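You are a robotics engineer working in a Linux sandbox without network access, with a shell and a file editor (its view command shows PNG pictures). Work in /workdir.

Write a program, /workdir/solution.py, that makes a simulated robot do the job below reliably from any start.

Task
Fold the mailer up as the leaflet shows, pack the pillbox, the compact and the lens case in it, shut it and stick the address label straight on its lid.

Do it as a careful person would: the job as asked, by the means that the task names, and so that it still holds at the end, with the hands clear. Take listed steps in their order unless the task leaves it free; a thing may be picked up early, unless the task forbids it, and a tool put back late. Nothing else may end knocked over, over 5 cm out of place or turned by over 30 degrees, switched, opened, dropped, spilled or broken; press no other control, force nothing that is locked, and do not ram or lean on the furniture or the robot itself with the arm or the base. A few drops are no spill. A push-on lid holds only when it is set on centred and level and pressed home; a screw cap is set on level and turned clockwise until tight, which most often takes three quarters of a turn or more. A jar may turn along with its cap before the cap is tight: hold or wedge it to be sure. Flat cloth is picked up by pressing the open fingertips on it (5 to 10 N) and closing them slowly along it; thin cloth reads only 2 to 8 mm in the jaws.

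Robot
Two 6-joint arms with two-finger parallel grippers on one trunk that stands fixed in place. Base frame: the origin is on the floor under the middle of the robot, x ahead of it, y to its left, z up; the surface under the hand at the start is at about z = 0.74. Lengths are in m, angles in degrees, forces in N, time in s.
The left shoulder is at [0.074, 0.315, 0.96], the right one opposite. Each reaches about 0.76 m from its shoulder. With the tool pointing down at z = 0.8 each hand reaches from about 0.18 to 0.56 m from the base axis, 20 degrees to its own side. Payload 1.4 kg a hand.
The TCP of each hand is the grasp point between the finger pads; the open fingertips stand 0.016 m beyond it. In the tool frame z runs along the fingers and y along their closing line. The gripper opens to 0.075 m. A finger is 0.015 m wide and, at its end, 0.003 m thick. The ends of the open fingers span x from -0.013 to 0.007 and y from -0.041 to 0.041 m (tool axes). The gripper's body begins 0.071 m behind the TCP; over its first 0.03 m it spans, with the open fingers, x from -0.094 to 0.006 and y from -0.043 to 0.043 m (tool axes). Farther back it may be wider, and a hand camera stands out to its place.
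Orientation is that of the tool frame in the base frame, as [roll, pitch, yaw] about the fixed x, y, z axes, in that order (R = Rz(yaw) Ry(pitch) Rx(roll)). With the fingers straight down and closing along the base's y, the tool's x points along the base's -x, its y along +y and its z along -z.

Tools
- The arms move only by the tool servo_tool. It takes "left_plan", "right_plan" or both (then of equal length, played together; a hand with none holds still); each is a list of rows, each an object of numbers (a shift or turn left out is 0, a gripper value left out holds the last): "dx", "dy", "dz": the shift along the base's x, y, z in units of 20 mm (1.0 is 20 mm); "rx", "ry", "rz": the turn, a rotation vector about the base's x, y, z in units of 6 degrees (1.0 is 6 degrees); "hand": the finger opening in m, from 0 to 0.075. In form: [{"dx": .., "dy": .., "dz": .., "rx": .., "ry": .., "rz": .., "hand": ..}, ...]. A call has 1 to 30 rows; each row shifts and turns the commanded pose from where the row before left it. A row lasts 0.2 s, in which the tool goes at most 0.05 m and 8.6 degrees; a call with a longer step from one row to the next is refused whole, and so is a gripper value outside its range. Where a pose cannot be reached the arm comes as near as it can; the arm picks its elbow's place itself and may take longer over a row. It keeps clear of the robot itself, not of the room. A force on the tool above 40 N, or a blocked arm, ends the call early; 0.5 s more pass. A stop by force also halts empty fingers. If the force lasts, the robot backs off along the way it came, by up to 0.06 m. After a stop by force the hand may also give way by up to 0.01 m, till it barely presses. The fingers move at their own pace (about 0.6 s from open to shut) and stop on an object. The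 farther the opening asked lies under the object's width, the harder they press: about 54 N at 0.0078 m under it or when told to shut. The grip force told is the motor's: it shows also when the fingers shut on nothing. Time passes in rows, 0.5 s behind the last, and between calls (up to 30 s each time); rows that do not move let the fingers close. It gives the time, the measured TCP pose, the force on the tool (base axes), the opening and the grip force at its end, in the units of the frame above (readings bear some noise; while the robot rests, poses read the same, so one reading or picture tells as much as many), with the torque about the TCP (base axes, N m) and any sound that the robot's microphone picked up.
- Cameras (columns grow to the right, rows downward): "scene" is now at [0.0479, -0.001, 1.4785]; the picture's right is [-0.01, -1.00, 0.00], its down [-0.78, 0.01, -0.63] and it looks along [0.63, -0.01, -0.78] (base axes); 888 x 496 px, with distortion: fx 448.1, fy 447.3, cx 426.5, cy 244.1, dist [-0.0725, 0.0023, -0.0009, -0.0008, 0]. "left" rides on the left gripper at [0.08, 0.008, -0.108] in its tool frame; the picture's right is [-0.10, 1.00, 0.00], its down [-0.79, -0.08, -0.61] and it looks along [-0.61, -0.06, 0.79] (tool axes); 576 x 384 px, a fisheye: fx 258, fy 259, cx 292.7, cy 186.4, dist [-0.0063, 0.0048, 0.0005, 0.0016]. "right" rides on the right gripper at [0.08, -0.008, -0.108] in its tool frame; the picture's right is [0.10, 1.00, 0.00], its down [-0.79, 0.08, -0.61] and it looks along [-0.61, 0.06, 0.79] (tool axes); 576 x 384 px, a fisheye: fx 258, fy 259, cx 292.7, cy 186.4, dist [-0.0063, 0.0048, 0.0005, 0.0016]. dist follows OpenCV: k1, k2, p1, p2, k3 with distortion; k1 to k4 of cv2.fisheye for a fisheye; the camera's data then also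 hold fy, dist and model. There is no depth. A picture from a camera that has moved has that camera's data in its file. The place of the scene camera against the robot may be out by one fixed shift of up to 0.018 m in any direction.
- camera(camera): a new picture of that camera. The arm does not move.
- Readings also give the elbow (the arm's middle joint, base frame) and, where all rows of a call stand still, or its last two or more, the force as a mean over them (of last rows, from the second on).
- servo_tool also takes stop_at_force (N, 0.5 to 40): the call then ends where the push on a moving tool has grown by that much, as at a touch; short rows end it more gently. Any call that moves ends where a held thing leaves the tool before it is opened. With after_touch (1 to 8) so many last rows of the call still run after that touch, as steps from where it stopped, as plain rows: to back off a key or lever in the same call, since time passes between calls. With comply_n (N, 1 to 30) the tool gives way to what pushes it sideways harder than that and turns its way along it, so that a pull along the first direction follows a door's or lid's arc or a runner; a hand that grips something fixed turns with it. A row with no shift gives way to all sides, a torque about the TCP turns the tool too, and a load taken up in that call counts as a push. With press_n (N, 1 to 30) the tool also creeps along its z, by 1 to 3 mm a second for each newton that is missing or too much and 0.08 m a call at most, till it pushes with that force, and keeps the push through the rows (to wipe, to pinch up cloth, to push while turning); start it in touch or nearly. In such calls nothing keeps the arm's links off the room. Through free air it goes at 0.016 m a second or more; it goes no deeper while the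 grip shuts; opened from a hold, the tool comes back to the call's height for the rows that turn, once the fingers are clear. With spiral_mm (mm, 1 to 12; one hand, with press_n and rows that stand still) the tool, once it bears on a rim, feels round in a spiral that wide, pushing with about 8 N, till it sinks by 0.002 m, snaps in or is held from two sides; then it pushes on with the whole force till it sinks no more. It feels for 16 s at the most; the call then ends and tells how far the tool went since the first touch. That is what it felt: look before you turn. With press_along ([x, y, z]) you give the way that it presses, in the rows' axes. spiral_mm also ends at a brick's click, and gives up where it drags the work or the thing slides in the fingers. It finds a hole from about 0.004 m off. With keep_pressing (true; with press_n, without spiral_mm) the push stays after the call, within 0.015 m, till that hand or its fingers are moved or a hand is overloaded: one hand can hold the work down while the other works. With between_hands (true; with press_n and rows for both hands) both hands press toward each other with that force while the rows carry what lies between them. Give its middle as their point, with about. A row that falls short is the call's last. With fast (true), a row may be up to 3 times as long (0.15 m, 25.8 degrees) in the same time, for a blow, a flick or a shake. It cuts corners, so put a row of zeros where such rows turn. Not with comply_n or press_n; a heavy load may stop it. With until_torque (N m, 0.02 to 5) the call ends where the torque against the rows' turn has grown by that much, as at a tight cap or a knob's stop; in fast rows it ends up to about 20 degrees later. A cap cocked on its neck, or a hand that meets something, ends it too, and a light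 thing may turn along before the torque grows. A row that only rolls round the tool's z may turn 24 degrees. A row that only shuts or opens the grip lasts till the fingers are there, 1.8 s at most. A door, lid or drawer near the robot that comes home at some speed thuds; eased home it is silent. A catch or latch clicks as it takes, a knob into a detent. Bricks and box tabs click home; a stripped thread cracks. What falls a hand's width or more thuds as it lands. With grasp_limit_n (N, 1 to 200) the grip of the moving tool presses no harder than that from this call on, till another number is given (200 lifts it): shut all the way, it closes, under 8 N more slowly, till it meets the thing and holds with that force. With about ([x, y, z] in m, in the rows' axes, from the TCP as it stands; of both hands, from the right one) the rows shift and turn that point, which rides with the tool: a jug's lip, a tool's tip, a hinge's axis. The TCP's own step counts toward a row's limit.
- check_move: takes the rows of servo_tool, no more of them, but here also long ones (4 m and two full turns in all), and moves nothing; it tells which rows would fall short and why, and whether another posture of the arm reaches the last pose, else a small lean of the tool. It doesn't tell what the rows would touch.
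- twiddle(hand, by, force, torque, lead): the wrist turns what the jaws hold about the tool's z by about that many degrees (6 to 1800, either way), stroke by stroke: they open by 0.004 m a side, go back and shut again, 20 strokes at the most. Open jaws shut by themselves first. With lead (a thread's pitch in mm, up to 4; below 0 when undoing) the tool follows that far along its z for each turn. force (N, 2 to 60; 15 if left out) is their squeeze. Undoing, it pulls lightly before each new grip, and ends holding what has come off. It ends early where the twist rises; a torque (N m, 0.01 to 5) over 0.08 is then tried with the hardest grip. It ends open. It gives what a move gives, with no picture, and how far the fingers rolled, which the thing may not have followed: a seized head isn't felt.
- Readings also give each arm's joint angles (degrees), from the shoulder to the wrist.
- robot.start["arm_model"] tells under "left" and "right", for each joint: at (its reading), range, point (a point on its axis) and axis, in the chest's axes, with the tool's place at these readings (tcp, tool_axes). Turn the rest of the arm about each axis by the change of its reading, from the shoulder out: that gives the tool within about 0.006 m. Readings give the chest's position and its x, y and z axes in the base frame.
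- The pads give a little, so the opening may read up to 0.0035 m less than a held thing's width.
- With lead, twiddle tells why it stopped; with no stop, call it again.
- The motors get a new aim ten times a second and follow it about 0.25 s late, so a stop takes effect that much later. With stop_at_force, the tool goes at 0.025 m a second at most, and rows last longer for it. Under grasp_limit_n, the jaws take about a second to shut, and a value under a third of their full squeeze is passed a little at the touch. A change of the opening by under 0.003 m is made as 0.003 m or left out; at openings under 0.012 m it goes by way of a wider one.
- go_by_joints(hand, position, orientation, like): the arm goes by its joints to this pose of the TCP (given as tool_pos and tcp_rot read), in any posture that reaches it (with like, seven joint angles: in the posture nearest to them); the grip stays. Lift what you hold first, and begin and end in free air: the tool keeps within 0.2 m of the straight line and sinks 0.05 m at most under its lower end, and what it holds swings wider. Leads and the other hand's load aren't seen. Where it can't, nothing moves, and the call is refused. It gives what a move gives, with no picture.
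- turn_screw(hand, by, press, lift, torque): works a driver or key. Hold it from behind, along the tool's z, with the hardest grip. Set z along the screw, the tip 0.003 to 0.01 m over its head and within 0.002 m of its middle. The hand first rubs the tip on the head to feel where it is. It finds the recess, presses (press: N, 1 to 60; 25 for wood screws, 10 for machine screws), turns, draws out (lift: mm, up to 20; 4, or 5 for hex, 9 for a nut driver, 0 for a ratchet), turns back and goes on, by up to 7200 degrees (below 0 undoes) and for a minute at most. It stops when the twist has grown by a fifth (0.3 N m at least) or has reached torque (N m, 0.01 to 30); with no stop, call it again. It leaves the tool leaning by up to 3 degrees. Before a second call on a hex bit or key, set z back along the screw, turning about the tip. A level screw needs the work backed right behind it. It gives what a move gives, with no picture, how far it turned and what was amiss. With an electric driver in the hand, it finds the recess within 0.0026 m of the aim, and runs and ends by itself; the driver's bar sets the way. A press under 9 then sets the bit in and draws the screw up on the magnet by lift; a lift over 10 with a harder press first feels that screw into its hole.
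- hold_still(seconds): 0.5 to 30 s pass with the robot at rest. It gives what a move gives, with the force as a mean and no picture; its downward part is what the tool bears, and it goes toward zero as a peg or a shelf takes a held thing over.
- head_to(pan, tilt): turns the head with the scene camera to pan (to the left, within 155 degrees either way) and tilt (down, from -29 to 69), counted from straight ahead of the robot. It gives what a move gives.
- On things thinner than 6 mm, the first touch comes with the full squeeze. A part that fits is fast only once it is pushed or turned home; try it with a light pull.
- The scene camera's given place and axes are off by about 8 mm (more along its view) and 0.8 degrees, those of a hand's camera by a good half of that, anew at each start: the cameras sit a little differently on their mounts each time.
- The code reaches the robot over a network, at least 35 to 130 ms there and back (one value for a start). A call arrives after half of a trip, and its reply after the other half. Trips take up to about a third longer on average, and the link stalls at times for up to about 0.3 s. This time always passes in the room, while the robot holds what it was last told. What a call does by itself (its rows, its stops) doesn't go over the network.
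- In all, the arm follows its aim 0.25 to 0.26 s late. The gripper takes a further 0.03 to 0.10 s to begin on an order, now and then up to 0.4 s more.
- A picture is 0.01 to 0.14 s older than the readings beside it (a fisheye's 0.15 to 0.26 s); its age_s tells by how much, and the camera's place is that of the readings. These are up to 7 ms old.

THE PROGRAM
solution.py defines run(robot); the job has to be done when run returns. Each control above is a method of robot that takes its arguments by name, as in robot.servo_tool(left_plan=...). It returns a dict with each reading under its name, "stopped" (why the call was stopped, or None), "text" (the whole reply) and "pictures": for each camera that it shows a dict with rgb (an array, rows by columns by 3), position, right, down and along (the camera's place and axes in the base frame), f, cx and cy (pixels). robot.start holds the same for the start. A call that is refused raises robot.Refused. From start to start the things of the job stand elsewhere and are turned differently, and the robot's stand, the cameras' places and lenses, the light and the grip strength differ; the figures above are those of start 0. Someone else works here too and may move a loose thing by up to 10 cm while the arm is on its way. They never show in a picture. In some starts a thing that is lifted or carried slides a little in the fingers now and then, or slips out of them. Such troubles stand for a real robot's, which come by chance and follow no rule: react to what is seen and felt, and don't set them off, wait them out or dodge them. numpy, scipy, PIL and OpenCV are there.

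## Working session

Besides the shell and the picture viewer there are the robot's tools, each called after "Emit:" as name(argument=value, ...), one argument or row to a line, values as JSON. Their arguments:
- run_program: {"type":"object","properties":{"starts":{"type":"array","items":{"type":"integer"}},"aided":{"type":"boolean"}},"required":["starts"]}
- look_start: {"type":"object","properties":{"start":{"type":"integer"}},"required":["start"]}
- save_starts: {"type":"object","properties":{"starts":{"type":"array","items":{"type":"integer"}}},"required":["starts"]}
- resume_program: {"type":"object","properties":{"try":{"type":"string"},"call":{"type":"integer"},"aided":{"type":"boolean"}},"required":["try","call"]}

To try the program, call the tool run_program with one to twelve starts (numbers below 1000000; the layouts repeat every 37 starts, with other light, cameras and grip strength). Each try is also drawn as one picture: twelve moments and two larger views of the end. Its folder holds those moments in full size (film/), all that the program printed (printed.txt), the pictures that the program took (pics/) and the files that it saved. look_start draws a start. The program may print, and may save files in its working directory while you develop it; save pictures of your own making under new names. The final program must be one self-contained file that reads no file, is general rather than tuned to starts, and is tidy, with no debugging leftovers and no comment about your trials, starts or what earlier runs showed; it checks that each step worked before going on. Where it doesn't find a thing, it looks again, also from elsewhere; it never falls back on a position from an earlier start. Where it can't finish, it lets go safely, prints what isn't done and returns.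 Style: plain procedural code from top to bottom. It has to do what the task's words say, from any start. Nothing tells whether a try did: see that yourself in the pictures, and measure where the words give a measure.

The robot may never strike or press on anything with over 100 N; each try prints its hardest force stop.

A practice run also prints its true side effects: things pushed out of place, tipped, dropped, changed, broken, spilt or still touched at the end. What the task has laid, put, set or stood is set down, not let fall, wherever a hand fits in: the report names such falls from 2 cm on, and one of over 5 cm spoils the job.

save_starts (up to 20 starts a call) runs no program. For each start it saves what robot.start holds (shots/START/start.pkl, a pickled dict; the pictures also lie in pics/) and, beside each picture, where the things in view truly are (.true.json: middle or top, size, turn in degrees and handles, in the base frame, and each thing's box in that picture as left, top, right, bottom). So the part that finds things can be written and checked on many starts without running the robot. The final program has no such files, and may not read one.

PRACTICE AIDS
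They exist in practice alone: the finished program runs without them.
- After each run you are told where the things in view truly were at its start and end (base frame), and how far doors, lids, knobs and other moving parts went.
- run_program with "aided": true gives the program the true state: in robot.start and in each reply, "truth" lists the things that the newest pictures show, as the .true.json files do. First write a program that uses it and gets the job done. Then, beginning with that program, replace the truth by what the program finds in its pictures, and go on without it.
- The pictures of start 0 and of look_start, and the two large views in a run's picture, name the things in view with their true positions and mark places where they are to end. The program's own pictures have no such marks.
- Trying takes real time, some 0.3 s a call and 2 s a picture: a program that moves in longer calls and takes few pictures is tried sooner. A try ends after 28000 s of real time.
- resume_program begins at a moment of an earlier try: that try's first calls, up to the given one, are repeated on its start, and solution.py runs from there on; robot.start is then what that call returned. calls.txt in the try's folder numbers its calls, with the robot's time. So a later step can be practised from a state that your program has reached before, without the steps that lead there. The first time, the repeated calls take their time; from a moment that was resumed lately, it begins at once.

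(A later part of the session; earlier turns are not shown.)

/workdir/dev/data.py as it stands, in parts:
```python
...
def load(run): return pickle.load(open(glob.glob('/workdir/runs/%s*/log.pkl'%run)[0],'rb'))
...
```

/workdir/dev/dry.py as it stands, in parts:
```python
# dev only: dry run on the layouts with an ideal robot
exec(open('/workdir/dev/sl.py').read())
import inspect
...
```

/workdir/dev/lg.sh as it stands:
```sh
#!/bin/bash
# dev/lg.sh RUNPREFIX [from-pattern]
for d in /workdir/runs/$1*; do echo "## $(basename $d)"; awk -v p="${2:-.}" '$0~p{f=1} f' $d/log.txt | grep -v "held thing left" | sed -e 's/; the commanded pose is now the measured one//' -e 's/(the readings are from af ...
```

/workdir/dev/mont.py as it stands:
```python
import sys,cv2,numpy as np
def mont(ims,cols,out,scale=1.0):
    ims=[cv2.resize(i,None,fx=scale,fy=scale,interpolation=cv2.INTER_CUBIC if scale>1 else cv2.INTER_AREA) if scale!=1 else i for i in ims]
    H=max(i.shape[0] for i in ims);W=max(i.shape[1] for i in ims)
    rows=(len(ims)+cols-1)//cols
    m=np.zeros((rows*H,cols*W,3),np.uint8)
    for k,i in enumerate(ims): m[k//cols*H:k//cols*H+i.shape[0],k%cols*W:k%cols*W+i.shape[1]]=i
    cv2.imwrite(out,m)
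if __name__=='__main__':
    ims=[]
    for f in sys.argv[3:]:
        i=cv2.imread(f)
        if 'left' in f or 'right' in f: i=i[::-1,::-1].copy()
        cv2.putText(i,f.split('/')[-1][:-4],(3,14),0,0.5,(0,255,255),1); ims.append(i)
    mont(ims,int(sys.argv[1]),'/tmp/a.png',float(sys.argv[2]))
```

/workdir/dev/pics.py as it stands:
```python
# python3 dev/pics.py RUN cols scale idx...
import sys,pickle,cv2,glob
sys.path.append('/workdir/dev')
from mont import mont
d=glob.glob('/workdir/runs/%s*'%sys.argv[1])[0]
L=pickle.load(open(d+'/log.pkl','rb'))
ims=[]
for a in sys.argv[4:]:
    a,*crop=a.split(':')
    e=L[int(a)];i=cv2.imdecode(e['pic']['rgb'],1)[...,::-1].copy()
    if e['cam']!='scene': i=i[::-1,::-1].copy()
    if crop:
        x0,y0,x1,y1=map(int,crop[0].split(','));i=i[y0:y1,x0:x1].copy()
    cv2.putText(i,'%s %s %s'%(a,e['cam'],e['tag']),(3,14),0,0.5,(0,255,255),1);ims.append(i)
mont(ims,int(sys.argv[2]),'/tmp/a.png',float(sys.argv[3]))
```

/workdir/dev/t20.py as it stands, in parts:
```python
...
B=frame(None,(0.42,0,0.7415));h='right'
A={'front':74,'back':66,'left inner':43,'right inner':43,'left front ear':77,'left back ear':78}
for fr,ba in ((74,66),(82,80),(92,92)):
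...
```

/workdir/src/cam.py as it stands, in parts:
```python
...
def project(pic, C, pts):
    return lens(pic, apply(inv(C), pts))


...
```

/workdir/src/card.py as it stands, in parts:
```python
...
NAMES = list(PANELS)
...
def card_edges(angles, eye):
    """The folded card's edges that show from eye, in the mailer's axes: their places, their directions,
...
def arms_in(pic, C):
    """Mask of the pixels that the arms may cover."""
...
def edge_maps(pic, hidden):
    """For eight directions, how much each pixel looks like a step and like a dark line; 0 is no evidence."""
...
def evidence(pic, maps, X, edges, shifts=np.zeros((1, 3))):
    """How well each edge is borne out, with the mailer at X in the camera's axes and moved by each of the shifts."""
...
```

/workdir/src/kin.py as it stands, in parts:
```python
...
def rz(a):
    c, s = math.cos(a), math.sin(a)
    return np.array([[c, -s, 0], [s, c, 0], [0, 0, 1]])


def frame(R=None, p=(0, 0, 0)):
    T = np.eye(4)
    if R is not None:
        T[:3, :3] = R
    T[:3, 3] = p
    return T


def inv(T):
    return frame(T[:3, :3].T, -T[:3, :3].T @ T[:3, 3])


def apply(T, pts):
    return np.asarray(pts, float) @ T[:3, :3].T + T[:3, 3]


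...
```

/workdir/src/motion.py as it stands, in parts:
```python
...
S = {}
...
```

View /tmp/a1.png

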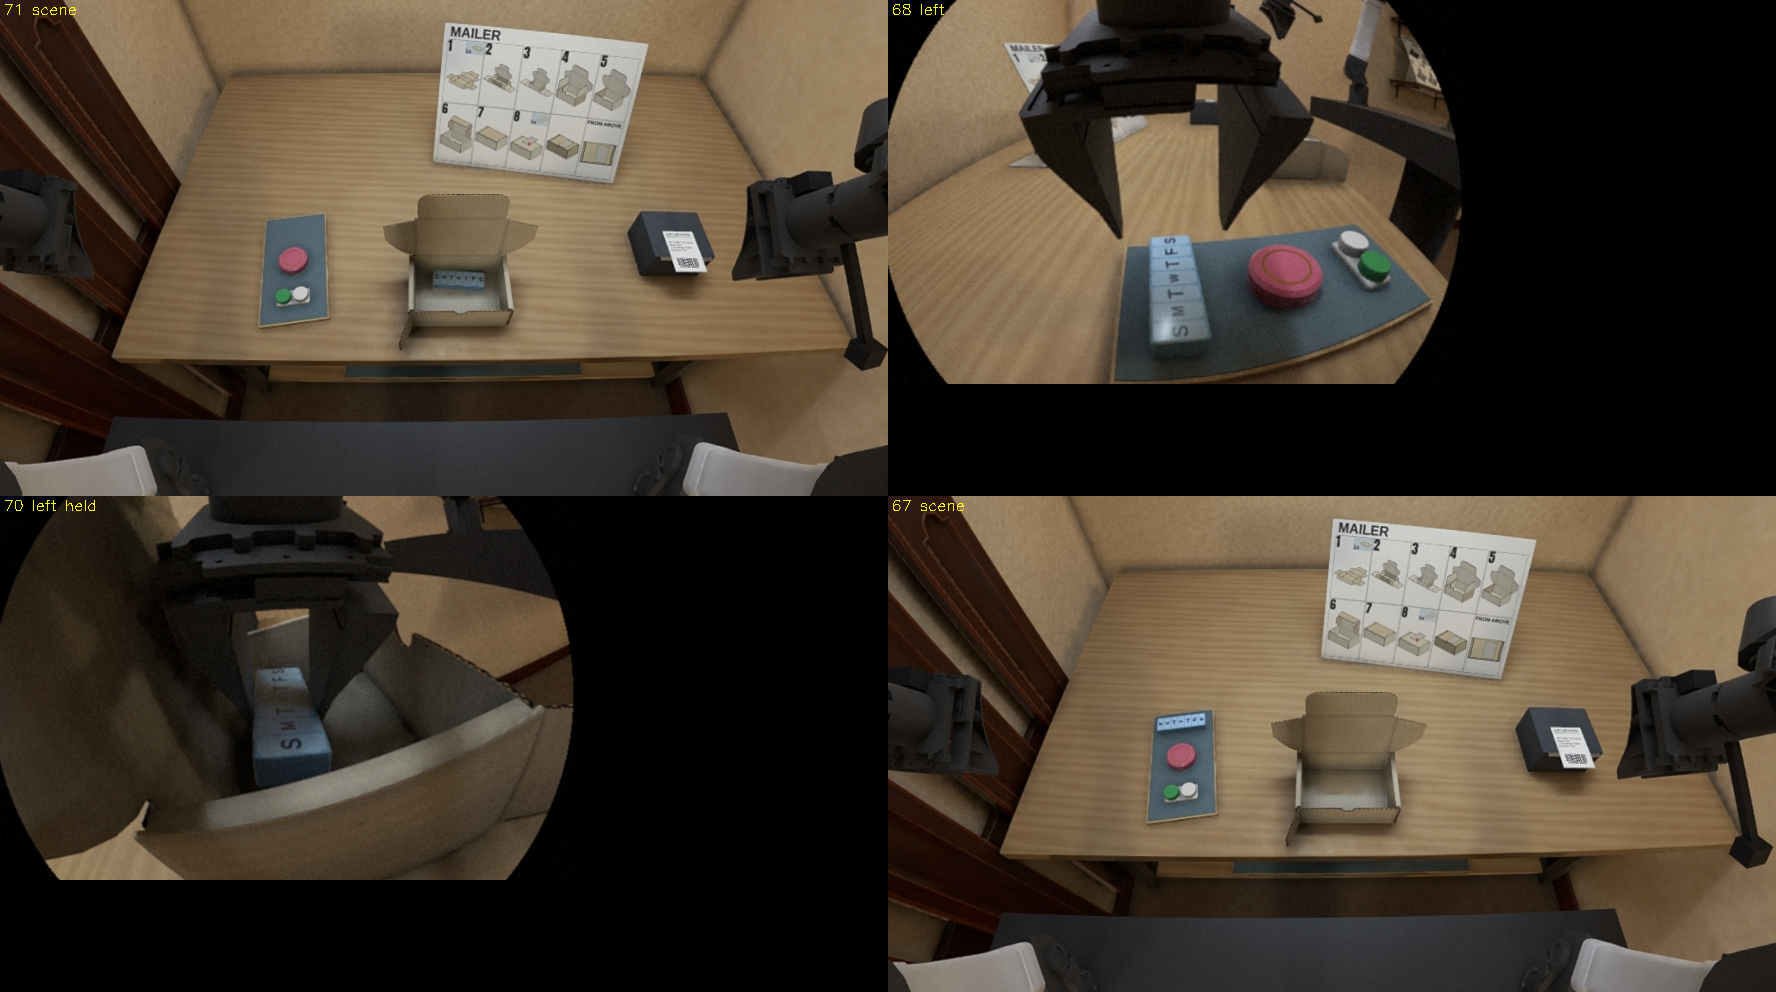

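View /tmp/a2.png

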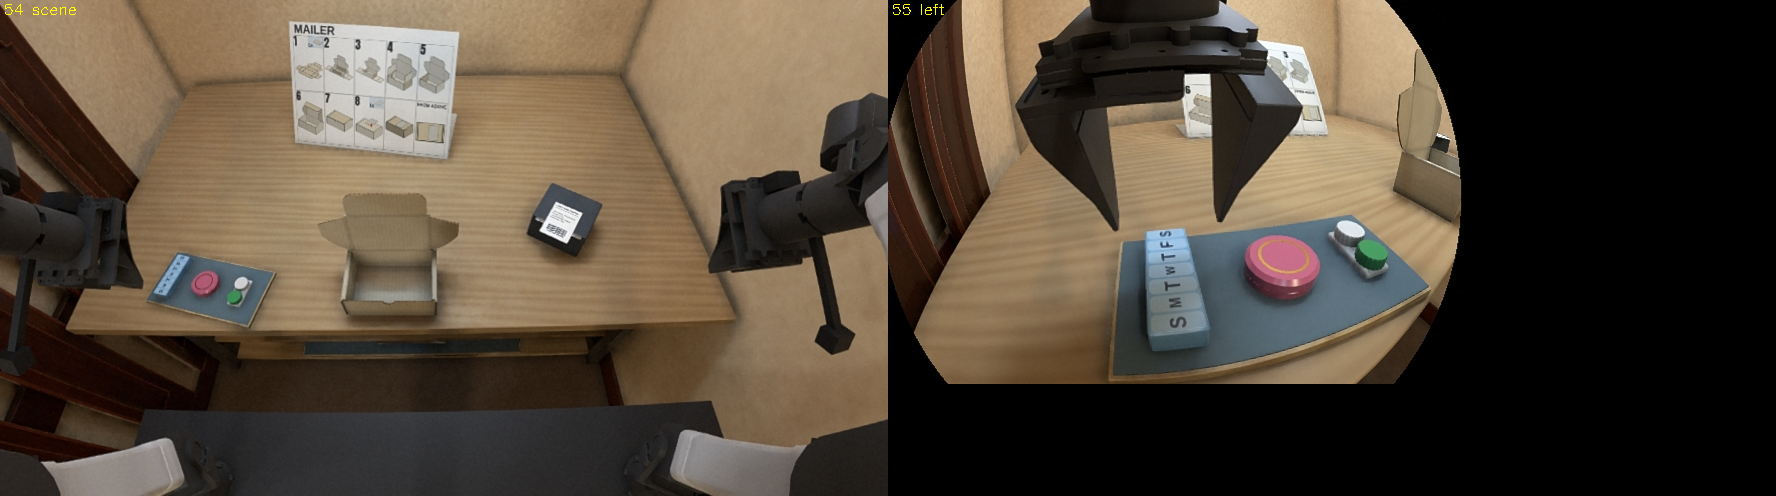

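View /tmp/a3.png

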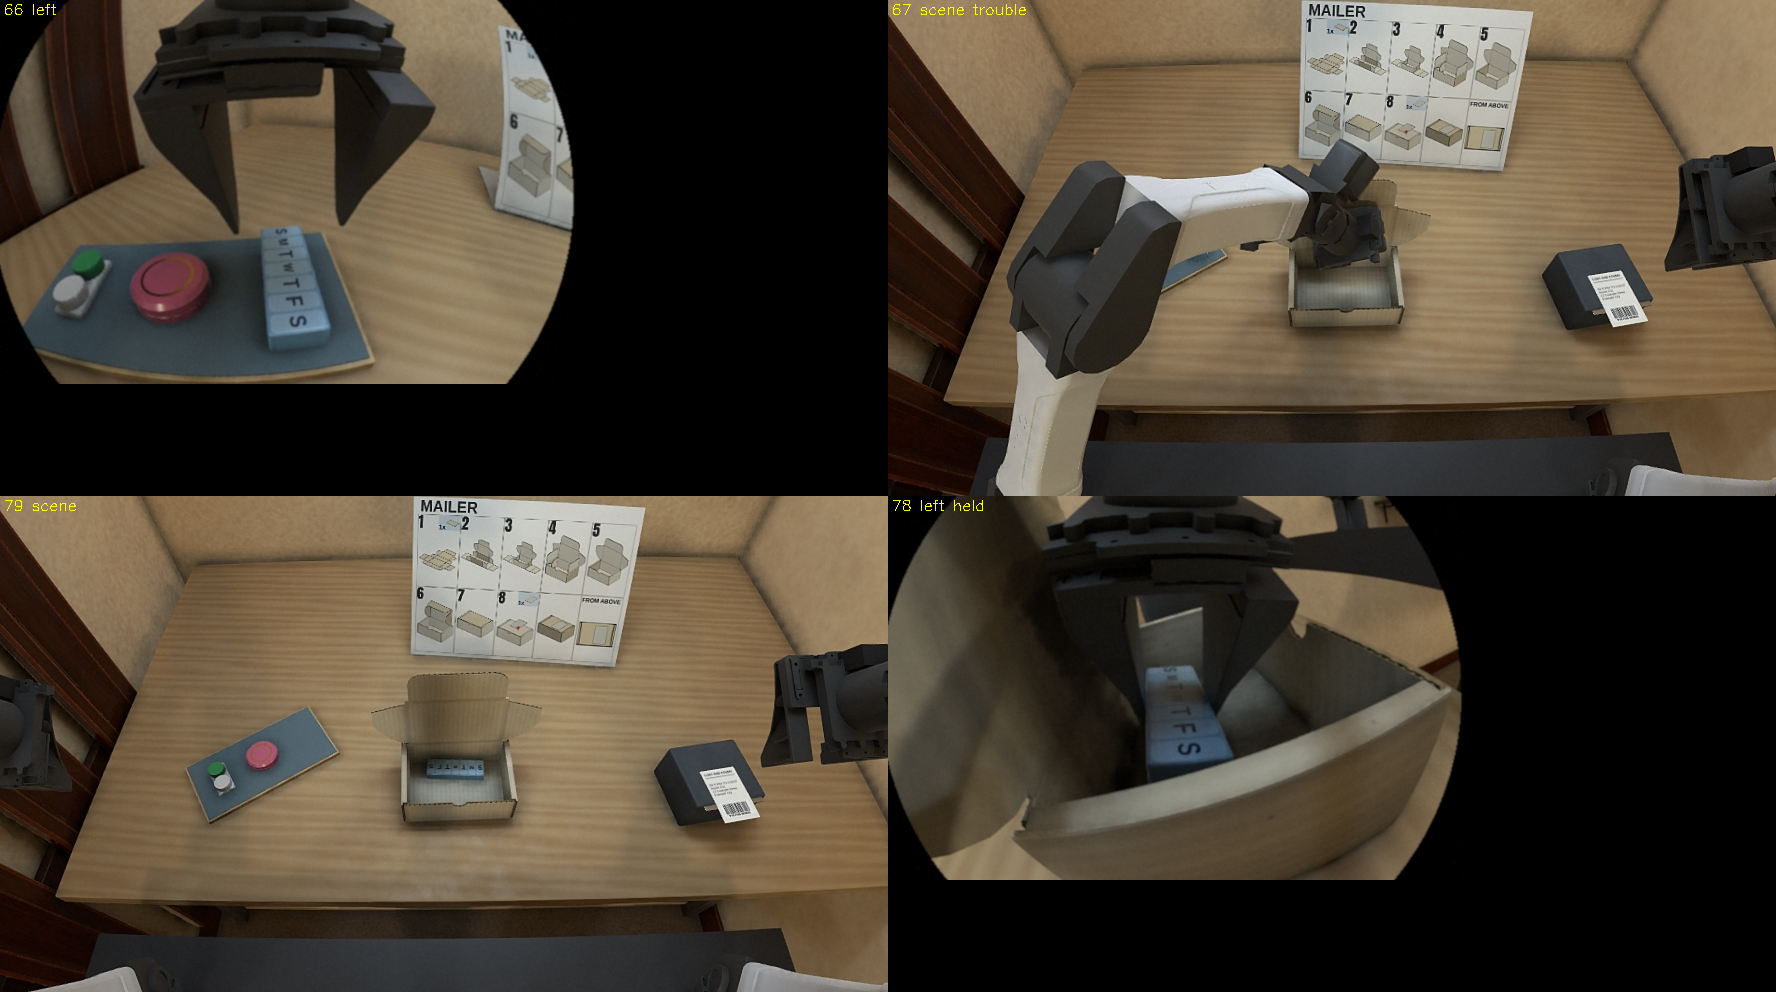

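```bash
cd /workdir && dev/lg.sh 080_start38 'folding the left ears' 200 | grep -v narrow | head -90; cat dev/ang.py
```

```text
## 080_start38
271/539 ===== folding the left ears in 06:16:39
271/539 put back [12.7 14.8] 3.2500000000000013
280/556   pic 36 scene  | front=87 box 411 -70 0 tilt 0
280/556 look 36 q 0.37/0.37 err [-1.7  1.6] 0
305/610   pic 37 scene  | front=84
305/610 look 37 q 0.50/0.50 err [-2.2  0.6] 0 lbe=72() lfe=88() back=69() front=83(84)
306/614 ===== folding the right ears in 06:18:16
332/668   pic 38 scene  | rfe=96 rbe=90
332/668 look 38 q 0.51/0.51 err [-2.2  0.6] 0 rbe=91(90) rfe=98(96) back=68() front=82(83)
333/672 ===== locking the right side wall 06:19:36
341/684   pic 39 scene  | lbe=92 lfe=-33 back=91 box 416 -63 0 tilt 0
341/684 look 39 q 0.46/0.46 err [-3.   1.9] 0
344/692 taken 0.0022 50.9
353/712   pic 40 right  | box 421 -67 4 tilt 0
353/712 >> 40 astride right at [ 49.4 -84.3  38.5] rot [-0.1 -2.5 -0.2] Fz 12.1 g 0.0156 6.3 [90.4, 38.7, 127.5]
361/722 >> 41 press 14 right at [ 51.2 -87.9  20.7] rot [-1.5 -2.2  0.2] Fz 19.1 g 0.0106 6.5 [90.4, 60.1, 119.3]
363/725 >> 42 press 20 right at [ 49.9 -89.1  19.1] rot [-1.7 -1.6  0.3] Fz 25.5 g 0.0106 6.9 [90.4, 61.1, 118.5]
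367/730 >> 43 press 24 right at [ 44.9 -91.2  12.9] rot [-1.8 -0.6  0. ] Fz 29.7 g 0.0101 5.5 [90.4, 63.2, 116.5]
371/735 >> 44 press 27 right at [ 46.3 -90.8  13.5] rot [-2.3 -0.5  0.6] Fz 29.3 g 0.0103 6.5 [90.4, 66.1, 113.7]
378/746 SAID heard: click, click
379/746   pic 45 right  | box 416 -65 2 tilt 0
379/746 >> 45 press 14 right at [ 43.6 -87.   16.8] rot [-0.9 -0.5 -0.2] Fz 21.5 g 0.0101 1.1 [90.4, 83.0, 97.4]
383/752 >> 46 press 24 right at [ 37.7 -85.5   9.6] rot [-0.3  0.8  0.2] Fz 27.2 g 0.0226 2.1 [90.4, 89.1, 91.1]
385/756 >> 47 press 27 right at [ 37.6 -85.8   9.1] rot [-0.3  0.9  0.3] Fz 30.5 g 0.0226 2.1 [90.4, 88.7, 91.1]
389/762 >> 48 left right at [ 20.8 -82.6 104.1] rot [0.3 0.7 0.8] Fz -5.5 g 0.0451 0.1 [89.6, 88.2, 91.1]
394/769   pic 49 scene  | box 424 -71 1 tilt 0
394/769 look 49 q 0.43/0.43 err [-4.1  0.9] 1 ro=90(90) back=90() lid=0(-1)
395/772 ===== locking the left side wall 06:23:14
403/783   pic 50 scene  | front=88 lbe=84
403/783 look 50 q 0.49/0.49 err [-4.3  0.1] 0
409/794 taken 0.0022 51.6
421/818   pic 51 left  | box 427 -70 0 tilt 0
421/818 >> 51 astride left at [45.6 82.8 42.6] rot [ 0.2 -2.1  0.4] Fz 10.5 g 0.0158 9.1 [90.5, 28.4, 133.6]
431/831 >> 52 press 14 left at [46.5 83.6 30.1] rot [ 1.  -2.8  0.7] Fz 24.5 g 0.0084 51.1 [90.5, 56.5, 122.9]
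433/834 >> 53 press 20 left at [44.5 85.2 24.9] rot [ 1.3 -2.5  0.7] Fz 27.9 g 0.0084 51.2 [90.5, 57.2, 122.3]
435/838 >> 54 press 24 left at [43.8 83.9 24.9] rot [ 1.3 -2.6  0.5] Fz 32.1 g 0.0084 50.5 [90.5, 56.8, 122.6]
437/841 >> 55 press 27 left at [43.4 85.6 23.4] rot [ 1.8 -2.8  0.9] Fz 33.9 g 0.0086 51.6 [90.5, 57.9, 121.6]
445/853   pic 56 left  | box 428 -72 0 tilt 0
445/853 >> 56 press 14 left at [45.  82.1 19.2] rot [-0.5 -1.3  0.3] Fz 18.8 g 0.0106 0.5 [90.0, 69.3, 109.5]
449/858 >> 57 press 20 left at [45.4 83.4 18.7] rot [ 1.  -1.8 -0.2] Fz 25.9 g 0.0113 4.0 [90.3, 68.8, 110.0]
451/861 >> 58 press 24 left at [41.1 82.8 13.1] rot [ 0.  -1.   0.2] Fz 29.3 g 0.0108 2.3 [89.9, 69.7, 109.2]
453/864 >> 59 press 27 left at [42.  85.  12.9] rot [ 1.2 -0.8 -0.1] Fz 28.6 g 0.011 3.1 [90.2, 69.0, 109.9]
458/874 SAID heard: click, click
459/874 >> 60 press 14 left at [42.4 82.4 17. ] rot [ 0.  -0.6  0.3] Fz 20.1 g 0.0096 1.0 [90.0, 81.5, 98.9]
463/879 >> 61 press 24 left at [39.2 77.9 11.1] rot [-1.3 -0.2 -0.3] Fz 28.1 g 0.0218 0.9 [90.2, 88.2, 92.1]
465/884 >> 62 press 27 left at [38.  78.5  9.6] rot [-1.4  0.2 -0.1] Fz 29.5 g 0.0218 0.9 [90.2, 88.2, 92.1]
469/890 >> 63 left left at [ 22.4  83.4 103.2] rot [-0.4 -0.5  0.2] Fz -4.5 g 0.0446 0.0 [89.5, 87.2, 92.1]
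474/898 look 64 q 0.46/0.46 err [-2.6  1. ] 1 lo=88() back=90() lid=0(-1)
475/900 ===== packing the pillbox 06:27:57
477/901 look 65 q 0.46/0.46 err [-2.6  1. ] 1 lid=0(-1)
477/901 put back [17.9 -3.3] 1.1
490/925   pic 66 scene  | box 409 -66 -1 tilt 0
490/925 look 66 q 0.44/0.44 err [-4.5  0.8] 1
491/925 spot board 0.66 [491. 251. 750.] -80 err [-3.5  1.3] 2
491/925 spot pillbox 1.12 [575. 265. 768.] -80 err [-3.5  3.3] 2
491/925 spot compact 0.89 [491. 249. 767.] 0 err [-7.5 -1.7] 82
491/925 spot lens case 1.02 [415. 239. 767.] 104 err [-4.5  0.3] 6
495/933   pic 68 left  | lfe=-68
495/933 hover pillbox 0.64 [-3.  5.  0.] -0.5
502/943 gripped pillbox 0.0317 26 True
505/950 look 69 q 0.52/0.52 err [-3.   1.3] 1
510/956   pic 70 left held |
517/971   pic 71 scene  | box 411 -67 0 tilt 0
517/971 look 71 q 0.49/0.49 err [-3.2  0.8] 0 lid=-0(-1)
518/971 spot board 0.64 [489. 250. 750.] -80 err [-5.5  0.3] 2
518/971 spot pillbox 0.60 [550. 215. 768.] 10 err [ 93.5 287.3] -76
518/971 spot compact 0.89 [492. 250. 767.] 0 err [-6.5 -0.7] 82
518/971 spot lens case 1.03 [415. 239. 767.] 104 err [-4.5  0.3] 6
522/978 hover pillbox 0.17 [19. 38.  0.] -93.0
522/978 TROUBLE the pillbox was moved
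523/978   pic 74 scene trouble |
534/992 look 75 q 0.49/0.49 err [-3.2  1. ] 0
536/994 look 76 q 0.48/0.48 err [-2.7  0.8] 0 lid=0(-1)
537/994 spot board 0.64 [489. 250. 750.] -80 err [-5.5  0.3] 2
537/994 spot pillbox 0.60 [550. 215. 768.] 10 err [ 93.5 287.3] -76
537/994 spot compact 0.89 [492. 250. 767.] 0 err [-6.5 -0.7] 82
537/994 spot lens case 1.03 [415. 239. 767.] 104 err [-4.5  0.3] 6
539/999 hover pillbox 0.25 [26. 38.  0.] -93.0
539/999 TROUBLE the pillbox was moved
540/999   pic 79 scene trouble |
551/1013 look 80 q 0.48/0.48 err [-2.7  0.8] 0
553/1015 look 81 q 0.48/0.48 err [-2.7  0.8] 0 lid=0(-1)
554/1015 spot board 0.64 [489. 250. 750.] -80 err [-5.5  0.3] 2
554/1015 spot pillbox 0.60 [550. 215. 768.] 9 err [ 93.5 287.3] -77
554/1015 spot compact 0.89 [492. 250. 767.] 0 err [-6.5 -0.7] 82
554/1015 spot lens case 1.03 [415. 239. 767.] 104 err [-4.5  0.3] 6
556/1020 hover pillbox 0.22 [24. 38.  0.] -91.5
556/1020 TROUBLE the pillbox was moved
557/1020   pic 84 scene trouble |
import sys,pickle,glob
d=glob.glob('/workdir/runs/%s*'%sys.argv[1])[0]
L=pickle.load(open(d+'/log.pkl','rb'))
lo,hi=int(sys.argv[2]),int(sys.argv[3])
for k,e in list(enumerate(L))[lo:hi]:
    o=[]
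    for t in e['truth'] or []:
        n=t['name']
        if 'now' in t and any(w in n for w in sys.argv[4:]): o.append('%s=%.1f'%(''.join(w[0] for w in n.split()[1:]),t['now']))
        if n=='mailer': o.append('box %s %s t%s'%(t['centre'],t['yaw'],t['tilt']))
    print(k,e['cam'],e['tag'],*o)
```

```bash
cd /workdir && python3 dev/pics.py 080_start38 3 2 36:330,170,620,400 37:330,170,620,400 38:330,170,620,400 39:330,170,620,400 49:330,170,620,400 64:330,170,620,400; python3 dev/ang.py 080_start38 35 52 ear
```

```text
35 scene  box [0.423, -0.054, 0.742] -87.0 t0 rfe=-41.7 rbe=-0.0
36 scene  box [0.411, -0.07, 0.741] -90.0 t0 rfe=-41.7 rbe=-0.0
37 scene  box [0.411, -0.069, 0.741] -90.0 t0 rfe=-41.7 rbe=-0.0
38 scene  box [0.411, -0.069, 0.741] -90.0 t0 rfe=96.3 rbe=89.8
39 scene  box [0.416, -0.063, 0.741] -90.0 t0 lbe=91.6 lfe=-33.0 rbe=89.5
40 right astride box [0.421, -0.067, 0.741] -86.0 t0 rbe=91.4 lbe=87.5 rfe=89.9 lfe=-33.0
41 right press 14 box [0.421, -0.066, 0.741] -86.0 t0 rbe=90.0 lbe=87.0 rfe=90.0 lfe=-33.0
42 right press 20 box [0.421, -0.066, 0.741] -86.0 t0 rbe=90.0 lbe=86.9 rfe=90.0 lfe=-33.0
43 right press 24 box [0.421, -0.066, 0.741] -86.0 t0 rbe=90.0 lbe=86.7 rfe=90.0 lfe=-33.0
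44 right press 27 box [0.42, -0.066, 0.741] -86.0 t0 rbe=90.0 lbe=86.8 rfe=90.0 lfe=-33.0
45 right press 14 box [0.416, -0.065, 0.741] -88.0 t0 rbe=90.0 lbe=88.1 rfe=90.0 lfe=-33.0
46 right press 24 box [0.416, -0.065, 0.741] -88.0 t0 rbe=90.1 lbe=87.9 rfe=90.1 lfe=-33.0
47 right press 27 box [0.416, -0.065, 0.741] -88.0 t0 rbe=90.1 lbe=87.7 rfe=90.1 lfe=-33.0
48 right left box [0.416, -0.065, 0.742] -88.0 t0 lbe=87.7 lfe=-33.0 rbe=89.5 rfe=89.7
49 scene  box [0.424, -0.071, 0.741] -89.0 t0 rfe=89.7 rbe=89.5
50 scene  box [0.424, -0.07, 0.741] -89.0 t0 rbe=89.5 rfe=89.5 lbe=84.5
51 left astride box [0.427, -0.07, 0.741] -90.0 t0 lbe=90.2 rfe=89.5
```

View /tmp/a.png

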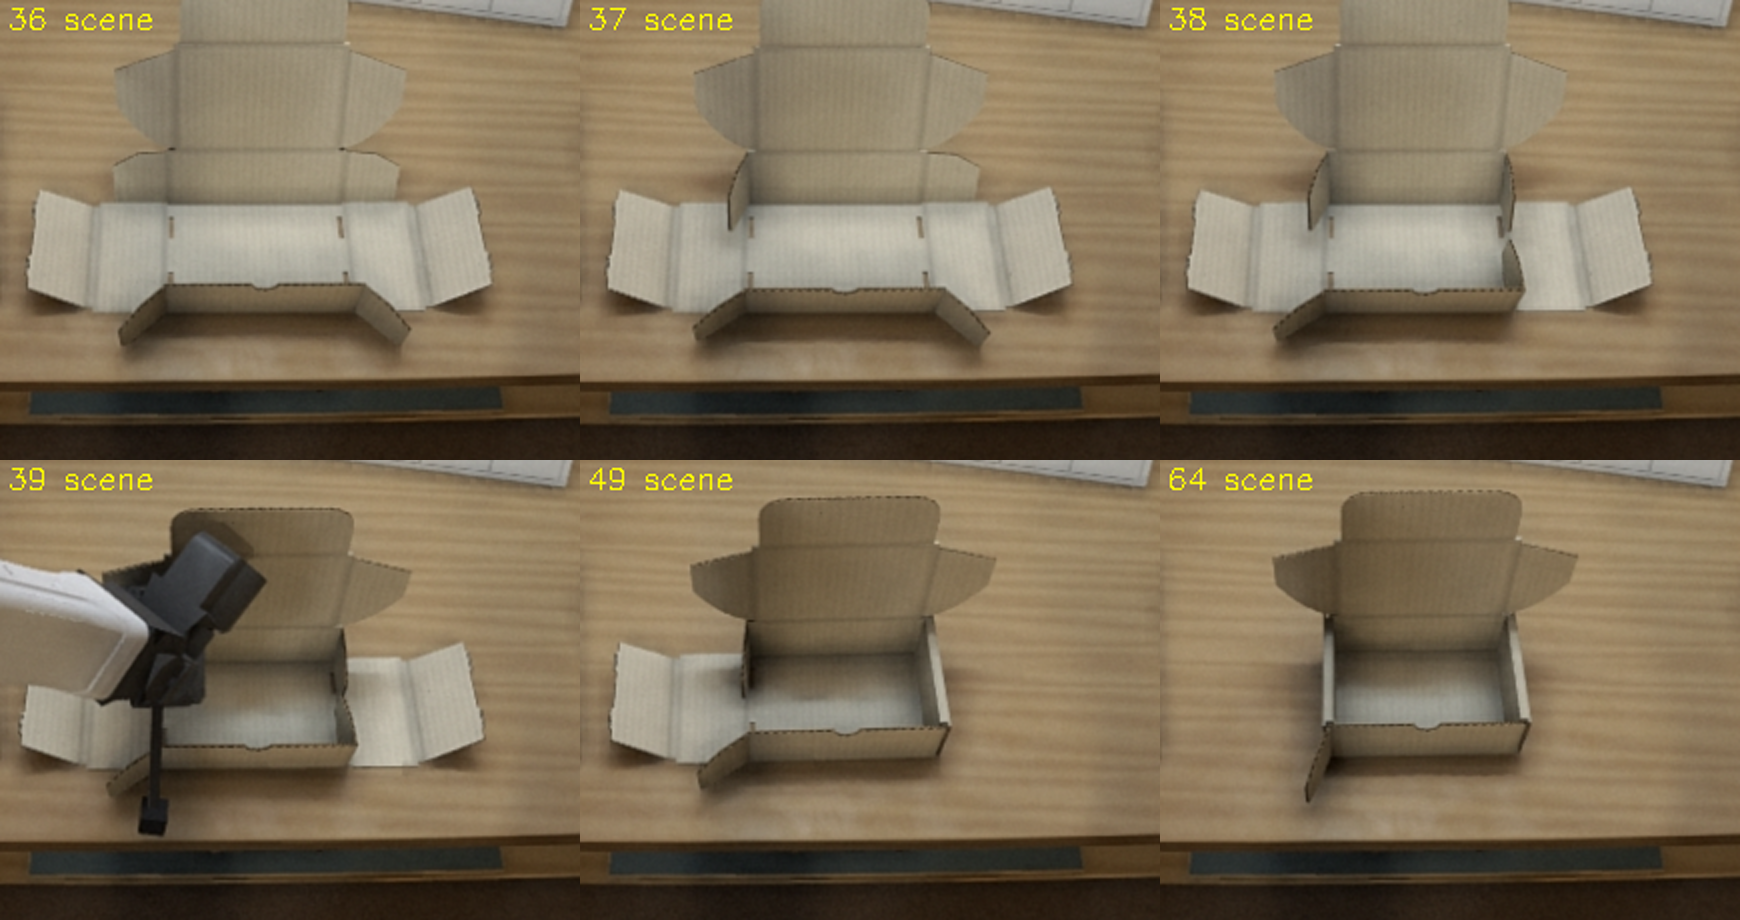

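```bash
cd /workdir && cat src/card.py src/flat.py; cat dev/sl.py; head -c 1500 runs/080_start38*/calls.txt; ls runs/080_start38*
```

```text
def make_creases(step=0.004):
    """Points along the creases: the panel that turns about them, their place and the way into that panel."""
    names, pts, ways = [], [], []
    for name, (parent, point, out, outline) in PANELS.items():
        ends = np.array([p for p in outline if abs(np.subtract(p, point) @ out) < 1e-6])
        if parent:
            n = int(np.linalg.norm(ends[-1] - ends[0]) / step)
            for t in (np.arange(n) + 0.5) / n:
                names.append(name), pts.append([*(ends[0] + t * (ends[-1] - ends[0])), 0]), ways.append([*out, 0])
    return np.array(names), np.array(pts), np.array(ways, float)


def make_chart():
    """The flat blank, a pixel to the millimetre, with the number of the panel in each pixel."""
    chart = np.full((512, 512), 255, np.uint8)
    for k, panel in enumerate(PANELS.values()):
        cv2.fillPoly(chart, [np.round(np.array(panel[3])[:, ::-1] * 1000 + (255, 150)).astype(np.int32)], k)
    return chart


NAMES = list(PANELS)
CREASE_PANEL, CREASE, CREASE_IN = make_creases()
EDGE = np.r_[RIM, CREASE]
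EDGE_OUT = np.r_[RIM_OUT, -CREASE_IN]
EDGE_PANEL = np.array([NAMES.index(n) for n in [*RIM_PANEL, *CREASE_PANEL]])
EDGE_PARENT = np.array([NAMES.index(n) for n in [*RIM_PANEL, *(PANELS[n][0] for n in CREASE_PANEL)]])
CHART = make_chart()
ARM_BLOCKS = ((1, (-0.05, -0.055, -0.03), (0.05, 0.055, 0.3)), (2, (-0.11, -0.05, -0.04), (-0.01, 0.05, 0.28)),
              (3, (-0.095, -0.04, -0.035), (0.035, 0.04, 0.108)), (6, (-0.096, -0.05, -0.17), (0.008, 0.05, -0.06)),
              (6, (0, -0.022, -0.128), (0.1, 0.022, -0.093)), (6, (-0.06, -0.055, -0.06), (0.008, 0.055, -0.02)),
              (6, (-0.03, -0.045, -0.02), (0.008, 0.045, TIP)))


def card_edges(angles, eye):
    """The folded card's edges that show from eye, in the mailer's axes: their places, their directions,
    how far each shows as a dark cut rather than as a step, and their panels."""
    F = np.array(list(panel_frames(angles).values()))
    R = F[EDGE_PANEL, :3, :3]
    P = np.einsum('nij,nj->ni', R, EDGE) + F[EDGE_PANEL, :3, 3]
    out, face, other = np.einsum('nij,nj->ni', R, EDGE_OUT), R[:, :, 2], F[EDGE_PARENT, :3, 2]
    view = eye - P
    view /= np.linalg.norm(view, axis=1, keepdims=True)
    crease = EDGE_PANEL != EDGE_PARENT
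    cut = np.clip((out * view).sum(1) / 0.4, 0, 1) * ~crease * (P[:, 2] > 0.004)
    middle = (face + other) / 2
    P = P + middle * (np.sign((middle * view).sum(1)) * (1 - cut) * CARD / 2)[:, None]
    seen = ~crease | ((face * other).sum(1) < 0.85)
    for k, T in enumerate(F):
        a, b = (P + view * 0.004 - T[:3, 3]) @ T[:3, :3], (eye - T[:3, 3]) @ T[:3, :3]
        hit = a[:, :2] + (b[:2] - a[:, :2]) * (a[:, 2] / (a[:, 2] - b[2] + 1e-9))[:, None]
        i, j = np.clip(hit * 1000 + (150.5, 255.5), 0, 511).astype(int).T
        seen &= (a[:, 2] * b[2] > 0) | (CHART[i, j] != k) | (EDGE_PANEL == k) | (EDGE_PARENT == k)
    return P[seen], np.cross(out, face)[seen], cut[seen], EDGE_PANEL[seen]


def arms_in(pic, C):
    """Mask of the pixels that the arms may cover."""
    mask = np.zeros(pic['rgb'].shape[:2], np.uint8)
    for hand in SIDE:
        L = links(hand, joints(hand))
        for k, low, high in ARM_BLOCKS:
            uv = project(pic, C, apply(L[k], list(itertools.product(*zip(low, high)))))
            cv2.fillConvexPoly(mask, cv2.convexHull(np.round(uv).astype(np.int32)), 1)
    return cv2.dilate(mask, np.ones((7, 7), np.uint8))


def edge_maps(pic, hidden):
    """For eight directions, how much each pixel looks like a step and like a dark line; 0 is no evidence."""
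    level = cv2.GaussianBlur(np.log(pic['rgb'].astype(np.float32) + 10), (0, 0), 0.8)
    gy, gx = np.gradient(level, axis=(0, 1))
    grey = level.mean(2)
    xx, yy, xy = (cv2.Sobel(grey, -1, i, j, ksize=3) / 4 for i, j in ((2, 0), (0, 2), (1, 1)))
    maps = np.zeros((2, 8) + grey.shape, np.float32)
    for k in range(8):
        c, s = math.cos(k * math.pi / 8), math.sin(k * math.pi / 8)
        across, along = c * gx + s * gy, c * gy - s * gx
        step = np.maximum(np.abs(across).max(2) - 0.7 * np.abs(along).max(2), 0)
        line = np.maximum(c * c * xx + 2 * c * s * xy + s * s * yy, 0)
        maps[:, k] = step / (step + 0.06) - 0.22, line / (line + 0.05) - 0.15
    return maps * (hidden == 0)


def evidence(pic, maps, X, edges, shifts=np.zeros((1, 3))):
    """How well each edge is borne out, with the mailer at X in the camera's axes and moved by each of the shifts."""
    P, along, cut, _ = edges
    at = lens(pic, apply(X, P))
    d = lens(pic, apply(X, P + along * 0.004)) - at
    length = np.linalg.norm(d, axis=1)
    # Edges that fall on each other in the picture share their evidence.
    pairs = cKDTree(at).query_pairs(3.0, output_type='ndarray').T
    near = np.exp(-((at[pairs[0]] - at[pairs[1]]) ** 2).sum(1) / 2.9)
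    crowd = length + sum(np.bincount(a, near * length[b], len(at)) for a, b in (pairs, pairs[::-1]))
    way = np.round(np.arctan2(d[:, 0], -d[:, 1]) * 8 / math.pi).astype(int) % 8
    height, width = maps.shape[2:]
    uv = np.clip(lens(pic, apply(X, P + shifts[:, None])), 0, (width - 1, height - 1)).astype(np.float32)
    uv[..., 1] += way * height
    step, line = (sample(m.reshape(-1, width), uv) for m in maps)
    return (cut * line + (1 - cut) * step) * length / np.maximum(crowd, 3.0)


def place_card(pic, C, maps, B, edges, reach, step, turns):
    """The best pose on a grid around B."""
    line = np.arange(-reach, reach + step / 2, step)
    shifts = np.array([(x, y, 0) for x in line for y in line])
    scores = np.array([evidence(pic, maps, inv(C) @ B @ planar(0, 0, a), edges, shifts).sum(1) for a in turns])
    i, j = np.unravel_index(scores.argmax(), scores.shape)
    return B @ planar(0, 0, turns[i]) @ frame(None, shifts[j])


def search_card(pic, C, maps, B, angles, reach, turn):
    """The mailer's rough pose, far and wide around B."""
    wide = np.array([[cv2.blur(cv2.dilate(m, np.ones((5, 5))), (3, 3)) for m in kind] for kind in maps])
    edges = [e[::4] for e in card_edges(angles, apply(inv(B), C[:3, 3]))]
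    return place_card(pic, C, wide, B, edges, reach, 0.008, np.arange(-turn, turn + 1, 4))


def fit_card(pic, C, maps, B, guess, free):
    """The mailer's pose near B and its free angles, each within its range. Also gives how well they fit (0 to 1)."""
    angles = dict(guess)

    def edges():
        return card_edges(angles, apply(inv(B), C[:3, 3]))

    def scan(name, values):
        scores = []
        for angles[name] in values:
            scores.append(evidence(pic, maps, inv(C) @ B, edges()).sum() - 0.02 * abs(angles[name] - guess.get(name, 0)))
        angles[name] = float(values[np.argmax(scores)])

    B = place_card(pic, C, maps, B, [e[::2] for e in edges()], 0.016, 0.002, np.arange(-7, 7.1, 1))
    for size in (1, 0.5, 0.2):
        for name, (low, high) in free.items():
            near = np.clip(angles.get(name, 0) + size * np.arange(-5, 5.1), low, high)
            scan(name, np.arange(low, high + 1, 1.5) if size == 1 else near)
        B = place_card(pic, C, maps, B, edges(), 0.004 * size, 0.001 * size, np.arange(-3, 4) * 0.5 * size)
    found = evidence(pic, maps, inv(C) @ B, edges())[0]
    return B, angles, found.sum() / (np.count_nonzero(found) + 40) / 0.33


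OPEN_RIM = np.array([not any(inside(v[3], (p + n * 0.006)[:2]) for v in PANELS.values()) for p, n in zip(RIM, RIM_OUT)])


def nudge(x):
    return frame(rotmat(x[3:6]), x[:3])


def fit_blank(pic, X, reaches=(24, 18, 14, 10, 8, 6, 4, 3)):
    """Refine X, the flat blank's pose in the camera's axes, on its outline. Also gives the number of points that fit."""
    pts, out = RIM[OPEN_RIM] + (0, 0, CARD / 2), RIM_OUT[OPEN_RIM]
    rgb = cv2.GaussianBlur(pic['rgb'].astype(np.float32), (0, 0), 0.7)
    blue = np.log(rgb[..., 2] + 8)
    for reach in reaches:
        P = apply(X, pts)
        uv = lens(pic, P)
        along = lens(pic, apply(X, pts + np.cross(out, (0, 0, 0.001)))) - uv
        across = np.c_[along[:, 1], -along[:, 0]] / (np.linalg.norm(along, axis=1, keepdims=True) + 1e-9)
        across *= np.sign((across * (lens(pic, apply(X, pts + out * 0.001)) - uv)).sum(1))[:, None]
        s = np.arange(-reach - 2, reach + 2.01, 0.5)
        line = uv[:, None] + across[:, None] * s[None, :, None]
        level, red = sample(blue, line), sample(rgb[..., 0], line)
        drop = level[:, :-4] - level[:, 4:]
        drop[np.minimum(red[:, 4:], red[:, :-4]) < 0.42 * np.percentile(red[:, 0], 70)] = 0
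        k = np.clip(drop.argmax(1), 1, drop.shape[1] - 2)
        a, b, c = (drop[np.arange(len(k)), k + d] for d in (-1, 0, 1))
        target = uv + across * (s[2:-2][k] + 0.5 * np.clip((a - c) / (2 * (a - 2 * b + c) - 1e-9), -1, 1))[:, None]
        seen = (b > 0.1) & (a > 0) & (c > 0) & (P[:, 2] > 0.02)
        scale = max(0.5, reach / 6)
        for _ in range(4):
            P = apply(X, pts)
            uv = lens(pic, P)
            miss = ((target - uv) * across).sum(1)
            J = np.stack([((lens(pic, apply(nudge(e), P)) - uv) * across).sum(1) for e in np.eye(6) * 1e-4], 1) / 1e-4
            w = seen / (scale ** 2 + miss ** 2)
            info = J.T @ (J * w[:, None])
            X = nudge(np.linalg.solve(info + np.diag([1e4] * 3 + [400] * 3), J.T @ (w * miss))) @ X
    good = seen & (np.abs(miss) < 1.2)
    return X, int(good.sum()) * (good.sum() > 0.72 * seen.sum())


def calibrate(views, tips, box):
    """Joint offsets, joint play and camera mounts from views of the flat blank. Gives its pose and the misfit."""
    ends = np.array([(0.0055, -0.0396, TIP), (0.0055, 0.0396, TIP)])

    def unpack(p):
        parts = {hand: p[3 + 18 * i:21 + 18 * i] for i, hand in enumerate(SIDE)}
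        return box @ frame(rz(p[2]), (p[0], p[1], 0)), parts

    def misses(p):
        B, parts = unpack(p)
        out = [p[:3] / (0.02, 0.02, 0.05)]
        for hand, x in parts.items():
            eye = S[hand]['mount'] @ nudge(x[12:])
            out += [x[:6] / 0.025, (x[6:12] - PLAY) / 0.002, x[12:] / ([0.005] * 3 + [0.008] * 3)]
            if hand in tips:
                out.append((project(tips[hand][0], eye, ends) - tips[hand][1]).ravel() / 0.4)
            for view in views:
                if view['hand'] == hand:
                    T = to_tip(fk(hand, view['q'] + x[:6] - x[6:12] * view['way']))
                    D = inv(T) @ to_tip(B @ inv(view['X']) @ inv(eye))
                    out += [D[:3, 3] / 0.0008, rotvec(D[:3, :3]) / 0.005]
        return np.concatenate(out)

    fit = least_squares(misses, np.zeros(39), loss='soft_l1', f_scale=2.0, x_scale=0.01, max_nfev=25)
    B, parts = unpack(fit.x)
    for hand, x in parts.items():
        H = S[hand]
        H['want'] = H['want'] + x[:6] - H['offset']
        H.update(offset=x[:6], play=x[6:12], eye=H['mount'] @ nudge(x[12:]))
    return B, np.sqrt(np.mean(fit.fun ** 2))
# dev only: load the src modules
import sys,pickle,json,glob,time
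sys.path.append('/workdir/dev')
from mont import mont
ORDER=['kin','cam','model','tips','motion','flat','card','things','look','erect','pack','shut','label','main']
import os
for _f in ORDER:
    if os.path.exists(f'/workdir/src/{_f}.py'): exec(compile(open(f'/workdir/src/{_f}.py').read(),f'/workdir/src/{_f}.py','exec'))
np.set_printoptions(precision=1,suppress=True,linewidth=200)
LAY=pickle.load(open('/workdir/dev/lay.pkl','rb'))
def note(*a): pass
class R: pass
def start(i):
    r=R();r.start=pickle.load(open('/workdir/shots/%d/start.pkl'%i,'rb'));begin(r);return r.start['pictures']['scene']
1 1.1 s hold_still
2 3.4 s servo_tool
3 4.6 s head_to
4 4.6 s camera
5 11.7 s servo_tool
6 13.4 s servo_tool
7 13.5 s camera
8 16.9 s servo_tool
9 16.9 s camera
10 19.7 s servo_tool
11 19.7 s camera
12 23.5 s servo_tool
13 24.4 s servo_tool
14 24.5 s camera
15 26.9 s servo_tool
16 27.8 s servo_tool
17 27.9 s camera
18 30.6 s servo_tool
19 31.6 s servo_tool
20 31.6 s camera
21 35.4 s servo_tool
22 36.4 s servo_tool
23 36.4 s camera
24 39.6 s servo_tool
25 42.5 s servo_tool
26 44.9 s servo_tool
27 46.6 s servo_tool
28 46.7 s camera
29 50.1 s servo_tool
30 51.0 s servo_tool
31 51.1 s camera
32 53.8 s servo_tool
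33 54.8 s servo_tool
34 54.8 s camera
35 58.8 s servo_tool
36 58.9 s camera
37 61.2 s servo_tool
38 62.2 s servo_tool
39 62.2 s camera
40 65.2 s servo_tool
41 66.2 s servo_tool
42 66.2 s camera
43 70.0 s servo_tool
44 71.0 s servo_tool
45 71.0 s camera
46 74.2 s servo_tool
47 76.7 s servo_tool
48 77.8 s head_to
49 77.8 s camera
50 90.0 s hold_still
51 90.0 s camera
52 90.3 s camera
53 91.7 s servo_tool
54 92.8 s hold_still
55 97.9 s servo_tool
56 98.0 s camera
57 100.2 s servo_tool
58 101.4 s servo_tool
59 103.1 s servo_tool
60 108.7 s servo_tool
61 113.6 s servo_tool
62 114.5 s servo_tool
63 115.4 s servo_tool
64 117.2 s servo_tool
65 118.7 s servo_tool
66 119.7 s servo_tool
67 120.6 s servo_tool
68 121.6 s servo_tool
69 122.7 s servo_tool
70 124.5 s servo_tool
71 130.0 s servo_tool
72 135.0 s servo_tool
73 136.3 s servo_tool
74 138.3 s servo_tool
75 139.8 s servo_tool
7calls.txt
film
film.png
log.pkl
log.txt
pics
printed.txt
solution.py
state_1.pkl
state_160.pkl
state_182.pkl
state_218.pkl
state_271.pkl
state_306.pkl
state_333.pkl
state_395.pkl
state_475.pkl
state_50.pkl
state_54.pkl
```

```bash
cd /workdir && cat >> dev/sl.py <<'EOF'
_LOGS={}
def getlog(run):
    if run not in _LOGS: _LOGS[run]=pickle.load(open(glob.glob('/workdir/runs/%s*'%run)[0]+'/log.pkl','rb'))
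    return _LOGS[run]
def entry(run,k):
    e=getlog(run)[k]
    S.clear();S.update(pickle.loads(pickle.dumps(e['S'])));S['reply']=e['r']
    pic=dict(e['pic'],rgb=cv2.imdecode(e['pic']['rgb'],1))
    return e,pic
def truth_of(e,name):
    for t in e['truth'] or []:
        if t['name']==name:
            T=frame(rz(math.radians(t['yaw']+90*(name in('mailer','address label')))),t['centre']);T[:3,3]+=e['shift'];return T
def draw_edges(pic,C,B,angles,scale=3,crop=(330,170,620,400)):
    im=cv2.resize(pic['rgb'],None,fx=scale,fy=scale,interpolation=cv2.INTER_CUBIC)
    P=card_edges(angles,apply(inv(B),C[:3,3]))[0]
    for u in project(pic,C,apply(B,P)): cv2.circle(im,tuple(np.round((u+0.5)*scale-0.5).astype(int)),1,(255,0,0),-1)
    x0,y0,x1,y1=[c*scale for c in crop];return im[y0:y1,x0:x1]
EOF
cat > /tmp/t.py <<'EOF'
exec(open('/workdir/dev/sl.py').read())
e,pic=entry('080_start38',37)
C=S['scene'];maps=edge_maps(pic,arms_in(pic,C))
print(S['angles'])
A=dict(S['angles']);A.update({'left front ear':88,'left back ear':72,'back':69,'front':83})
B=S['box']
for a in range(-50,121,5):
    A['left front ear']=a
    E=card_edges(A,apply(inv(B),C[:3,3]));ev=evidence(pic,maps,inv(C)@B,E)[0]
    m=E[3]==NAMES.index('left front ear')
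    print(a,'%.1f'%ev.sum(),'%.1f'%ev[m].sum(),m.sum())
ims=[]
for a in (-33,88):
    A['left front ear']=a;ims.append(draw_edges(pic,C,B,A))
mont(ims,2,'/tmp/a.png',1)
EOF
python3 /tmp/t.py
```

```text
{'front': 92.8, 'back': 67.2, 'left front ear': -42.5, 'right front ear': -44.9, 'right inner': 40.9, 'left inner': 36.0}
-50 122.1 1.1 52
-45 122.1 1.0 52
-40 123.8 2.8 52
-35 129.0 8.0 52
-30 124.7 4.0 38
-25 121.0 0.9 38
-20 119.0 -0.4 38
-15 117.8 -1.0 38
-10 116.4 -2.3 38
-5 118.0 -0.8 38
0 119.1 -0.8 38
5 120.0 -0.7 38
10 119.2 -1.8 38
15 118.0 -3.0 38
20 118.5 -2.5 38
25 118.3 -2.6 38
30 117.9 -3.0 38
35 117.8 -3.0 52
40 117.8 -3.0 52
45 118.0 -2.9 52
50 117.9 -2.9 52
55 118.0 -2.9 52
60 118.2 -2.7 52
65 118.5 -2.3 52
70 118.3 -2.5 52
75 118.7 -2.1 52
80 120.1 -0.8 52
85 121.2 0.4 52
90 121.1 0.3 47
95 120.1 -0.7 47
100 120.7 -0.0 47
105 119.8 -0.8 47
110 119.8 -1.0 46
115 119.4 -1.2 47
120 119.0 -1.5 47
```

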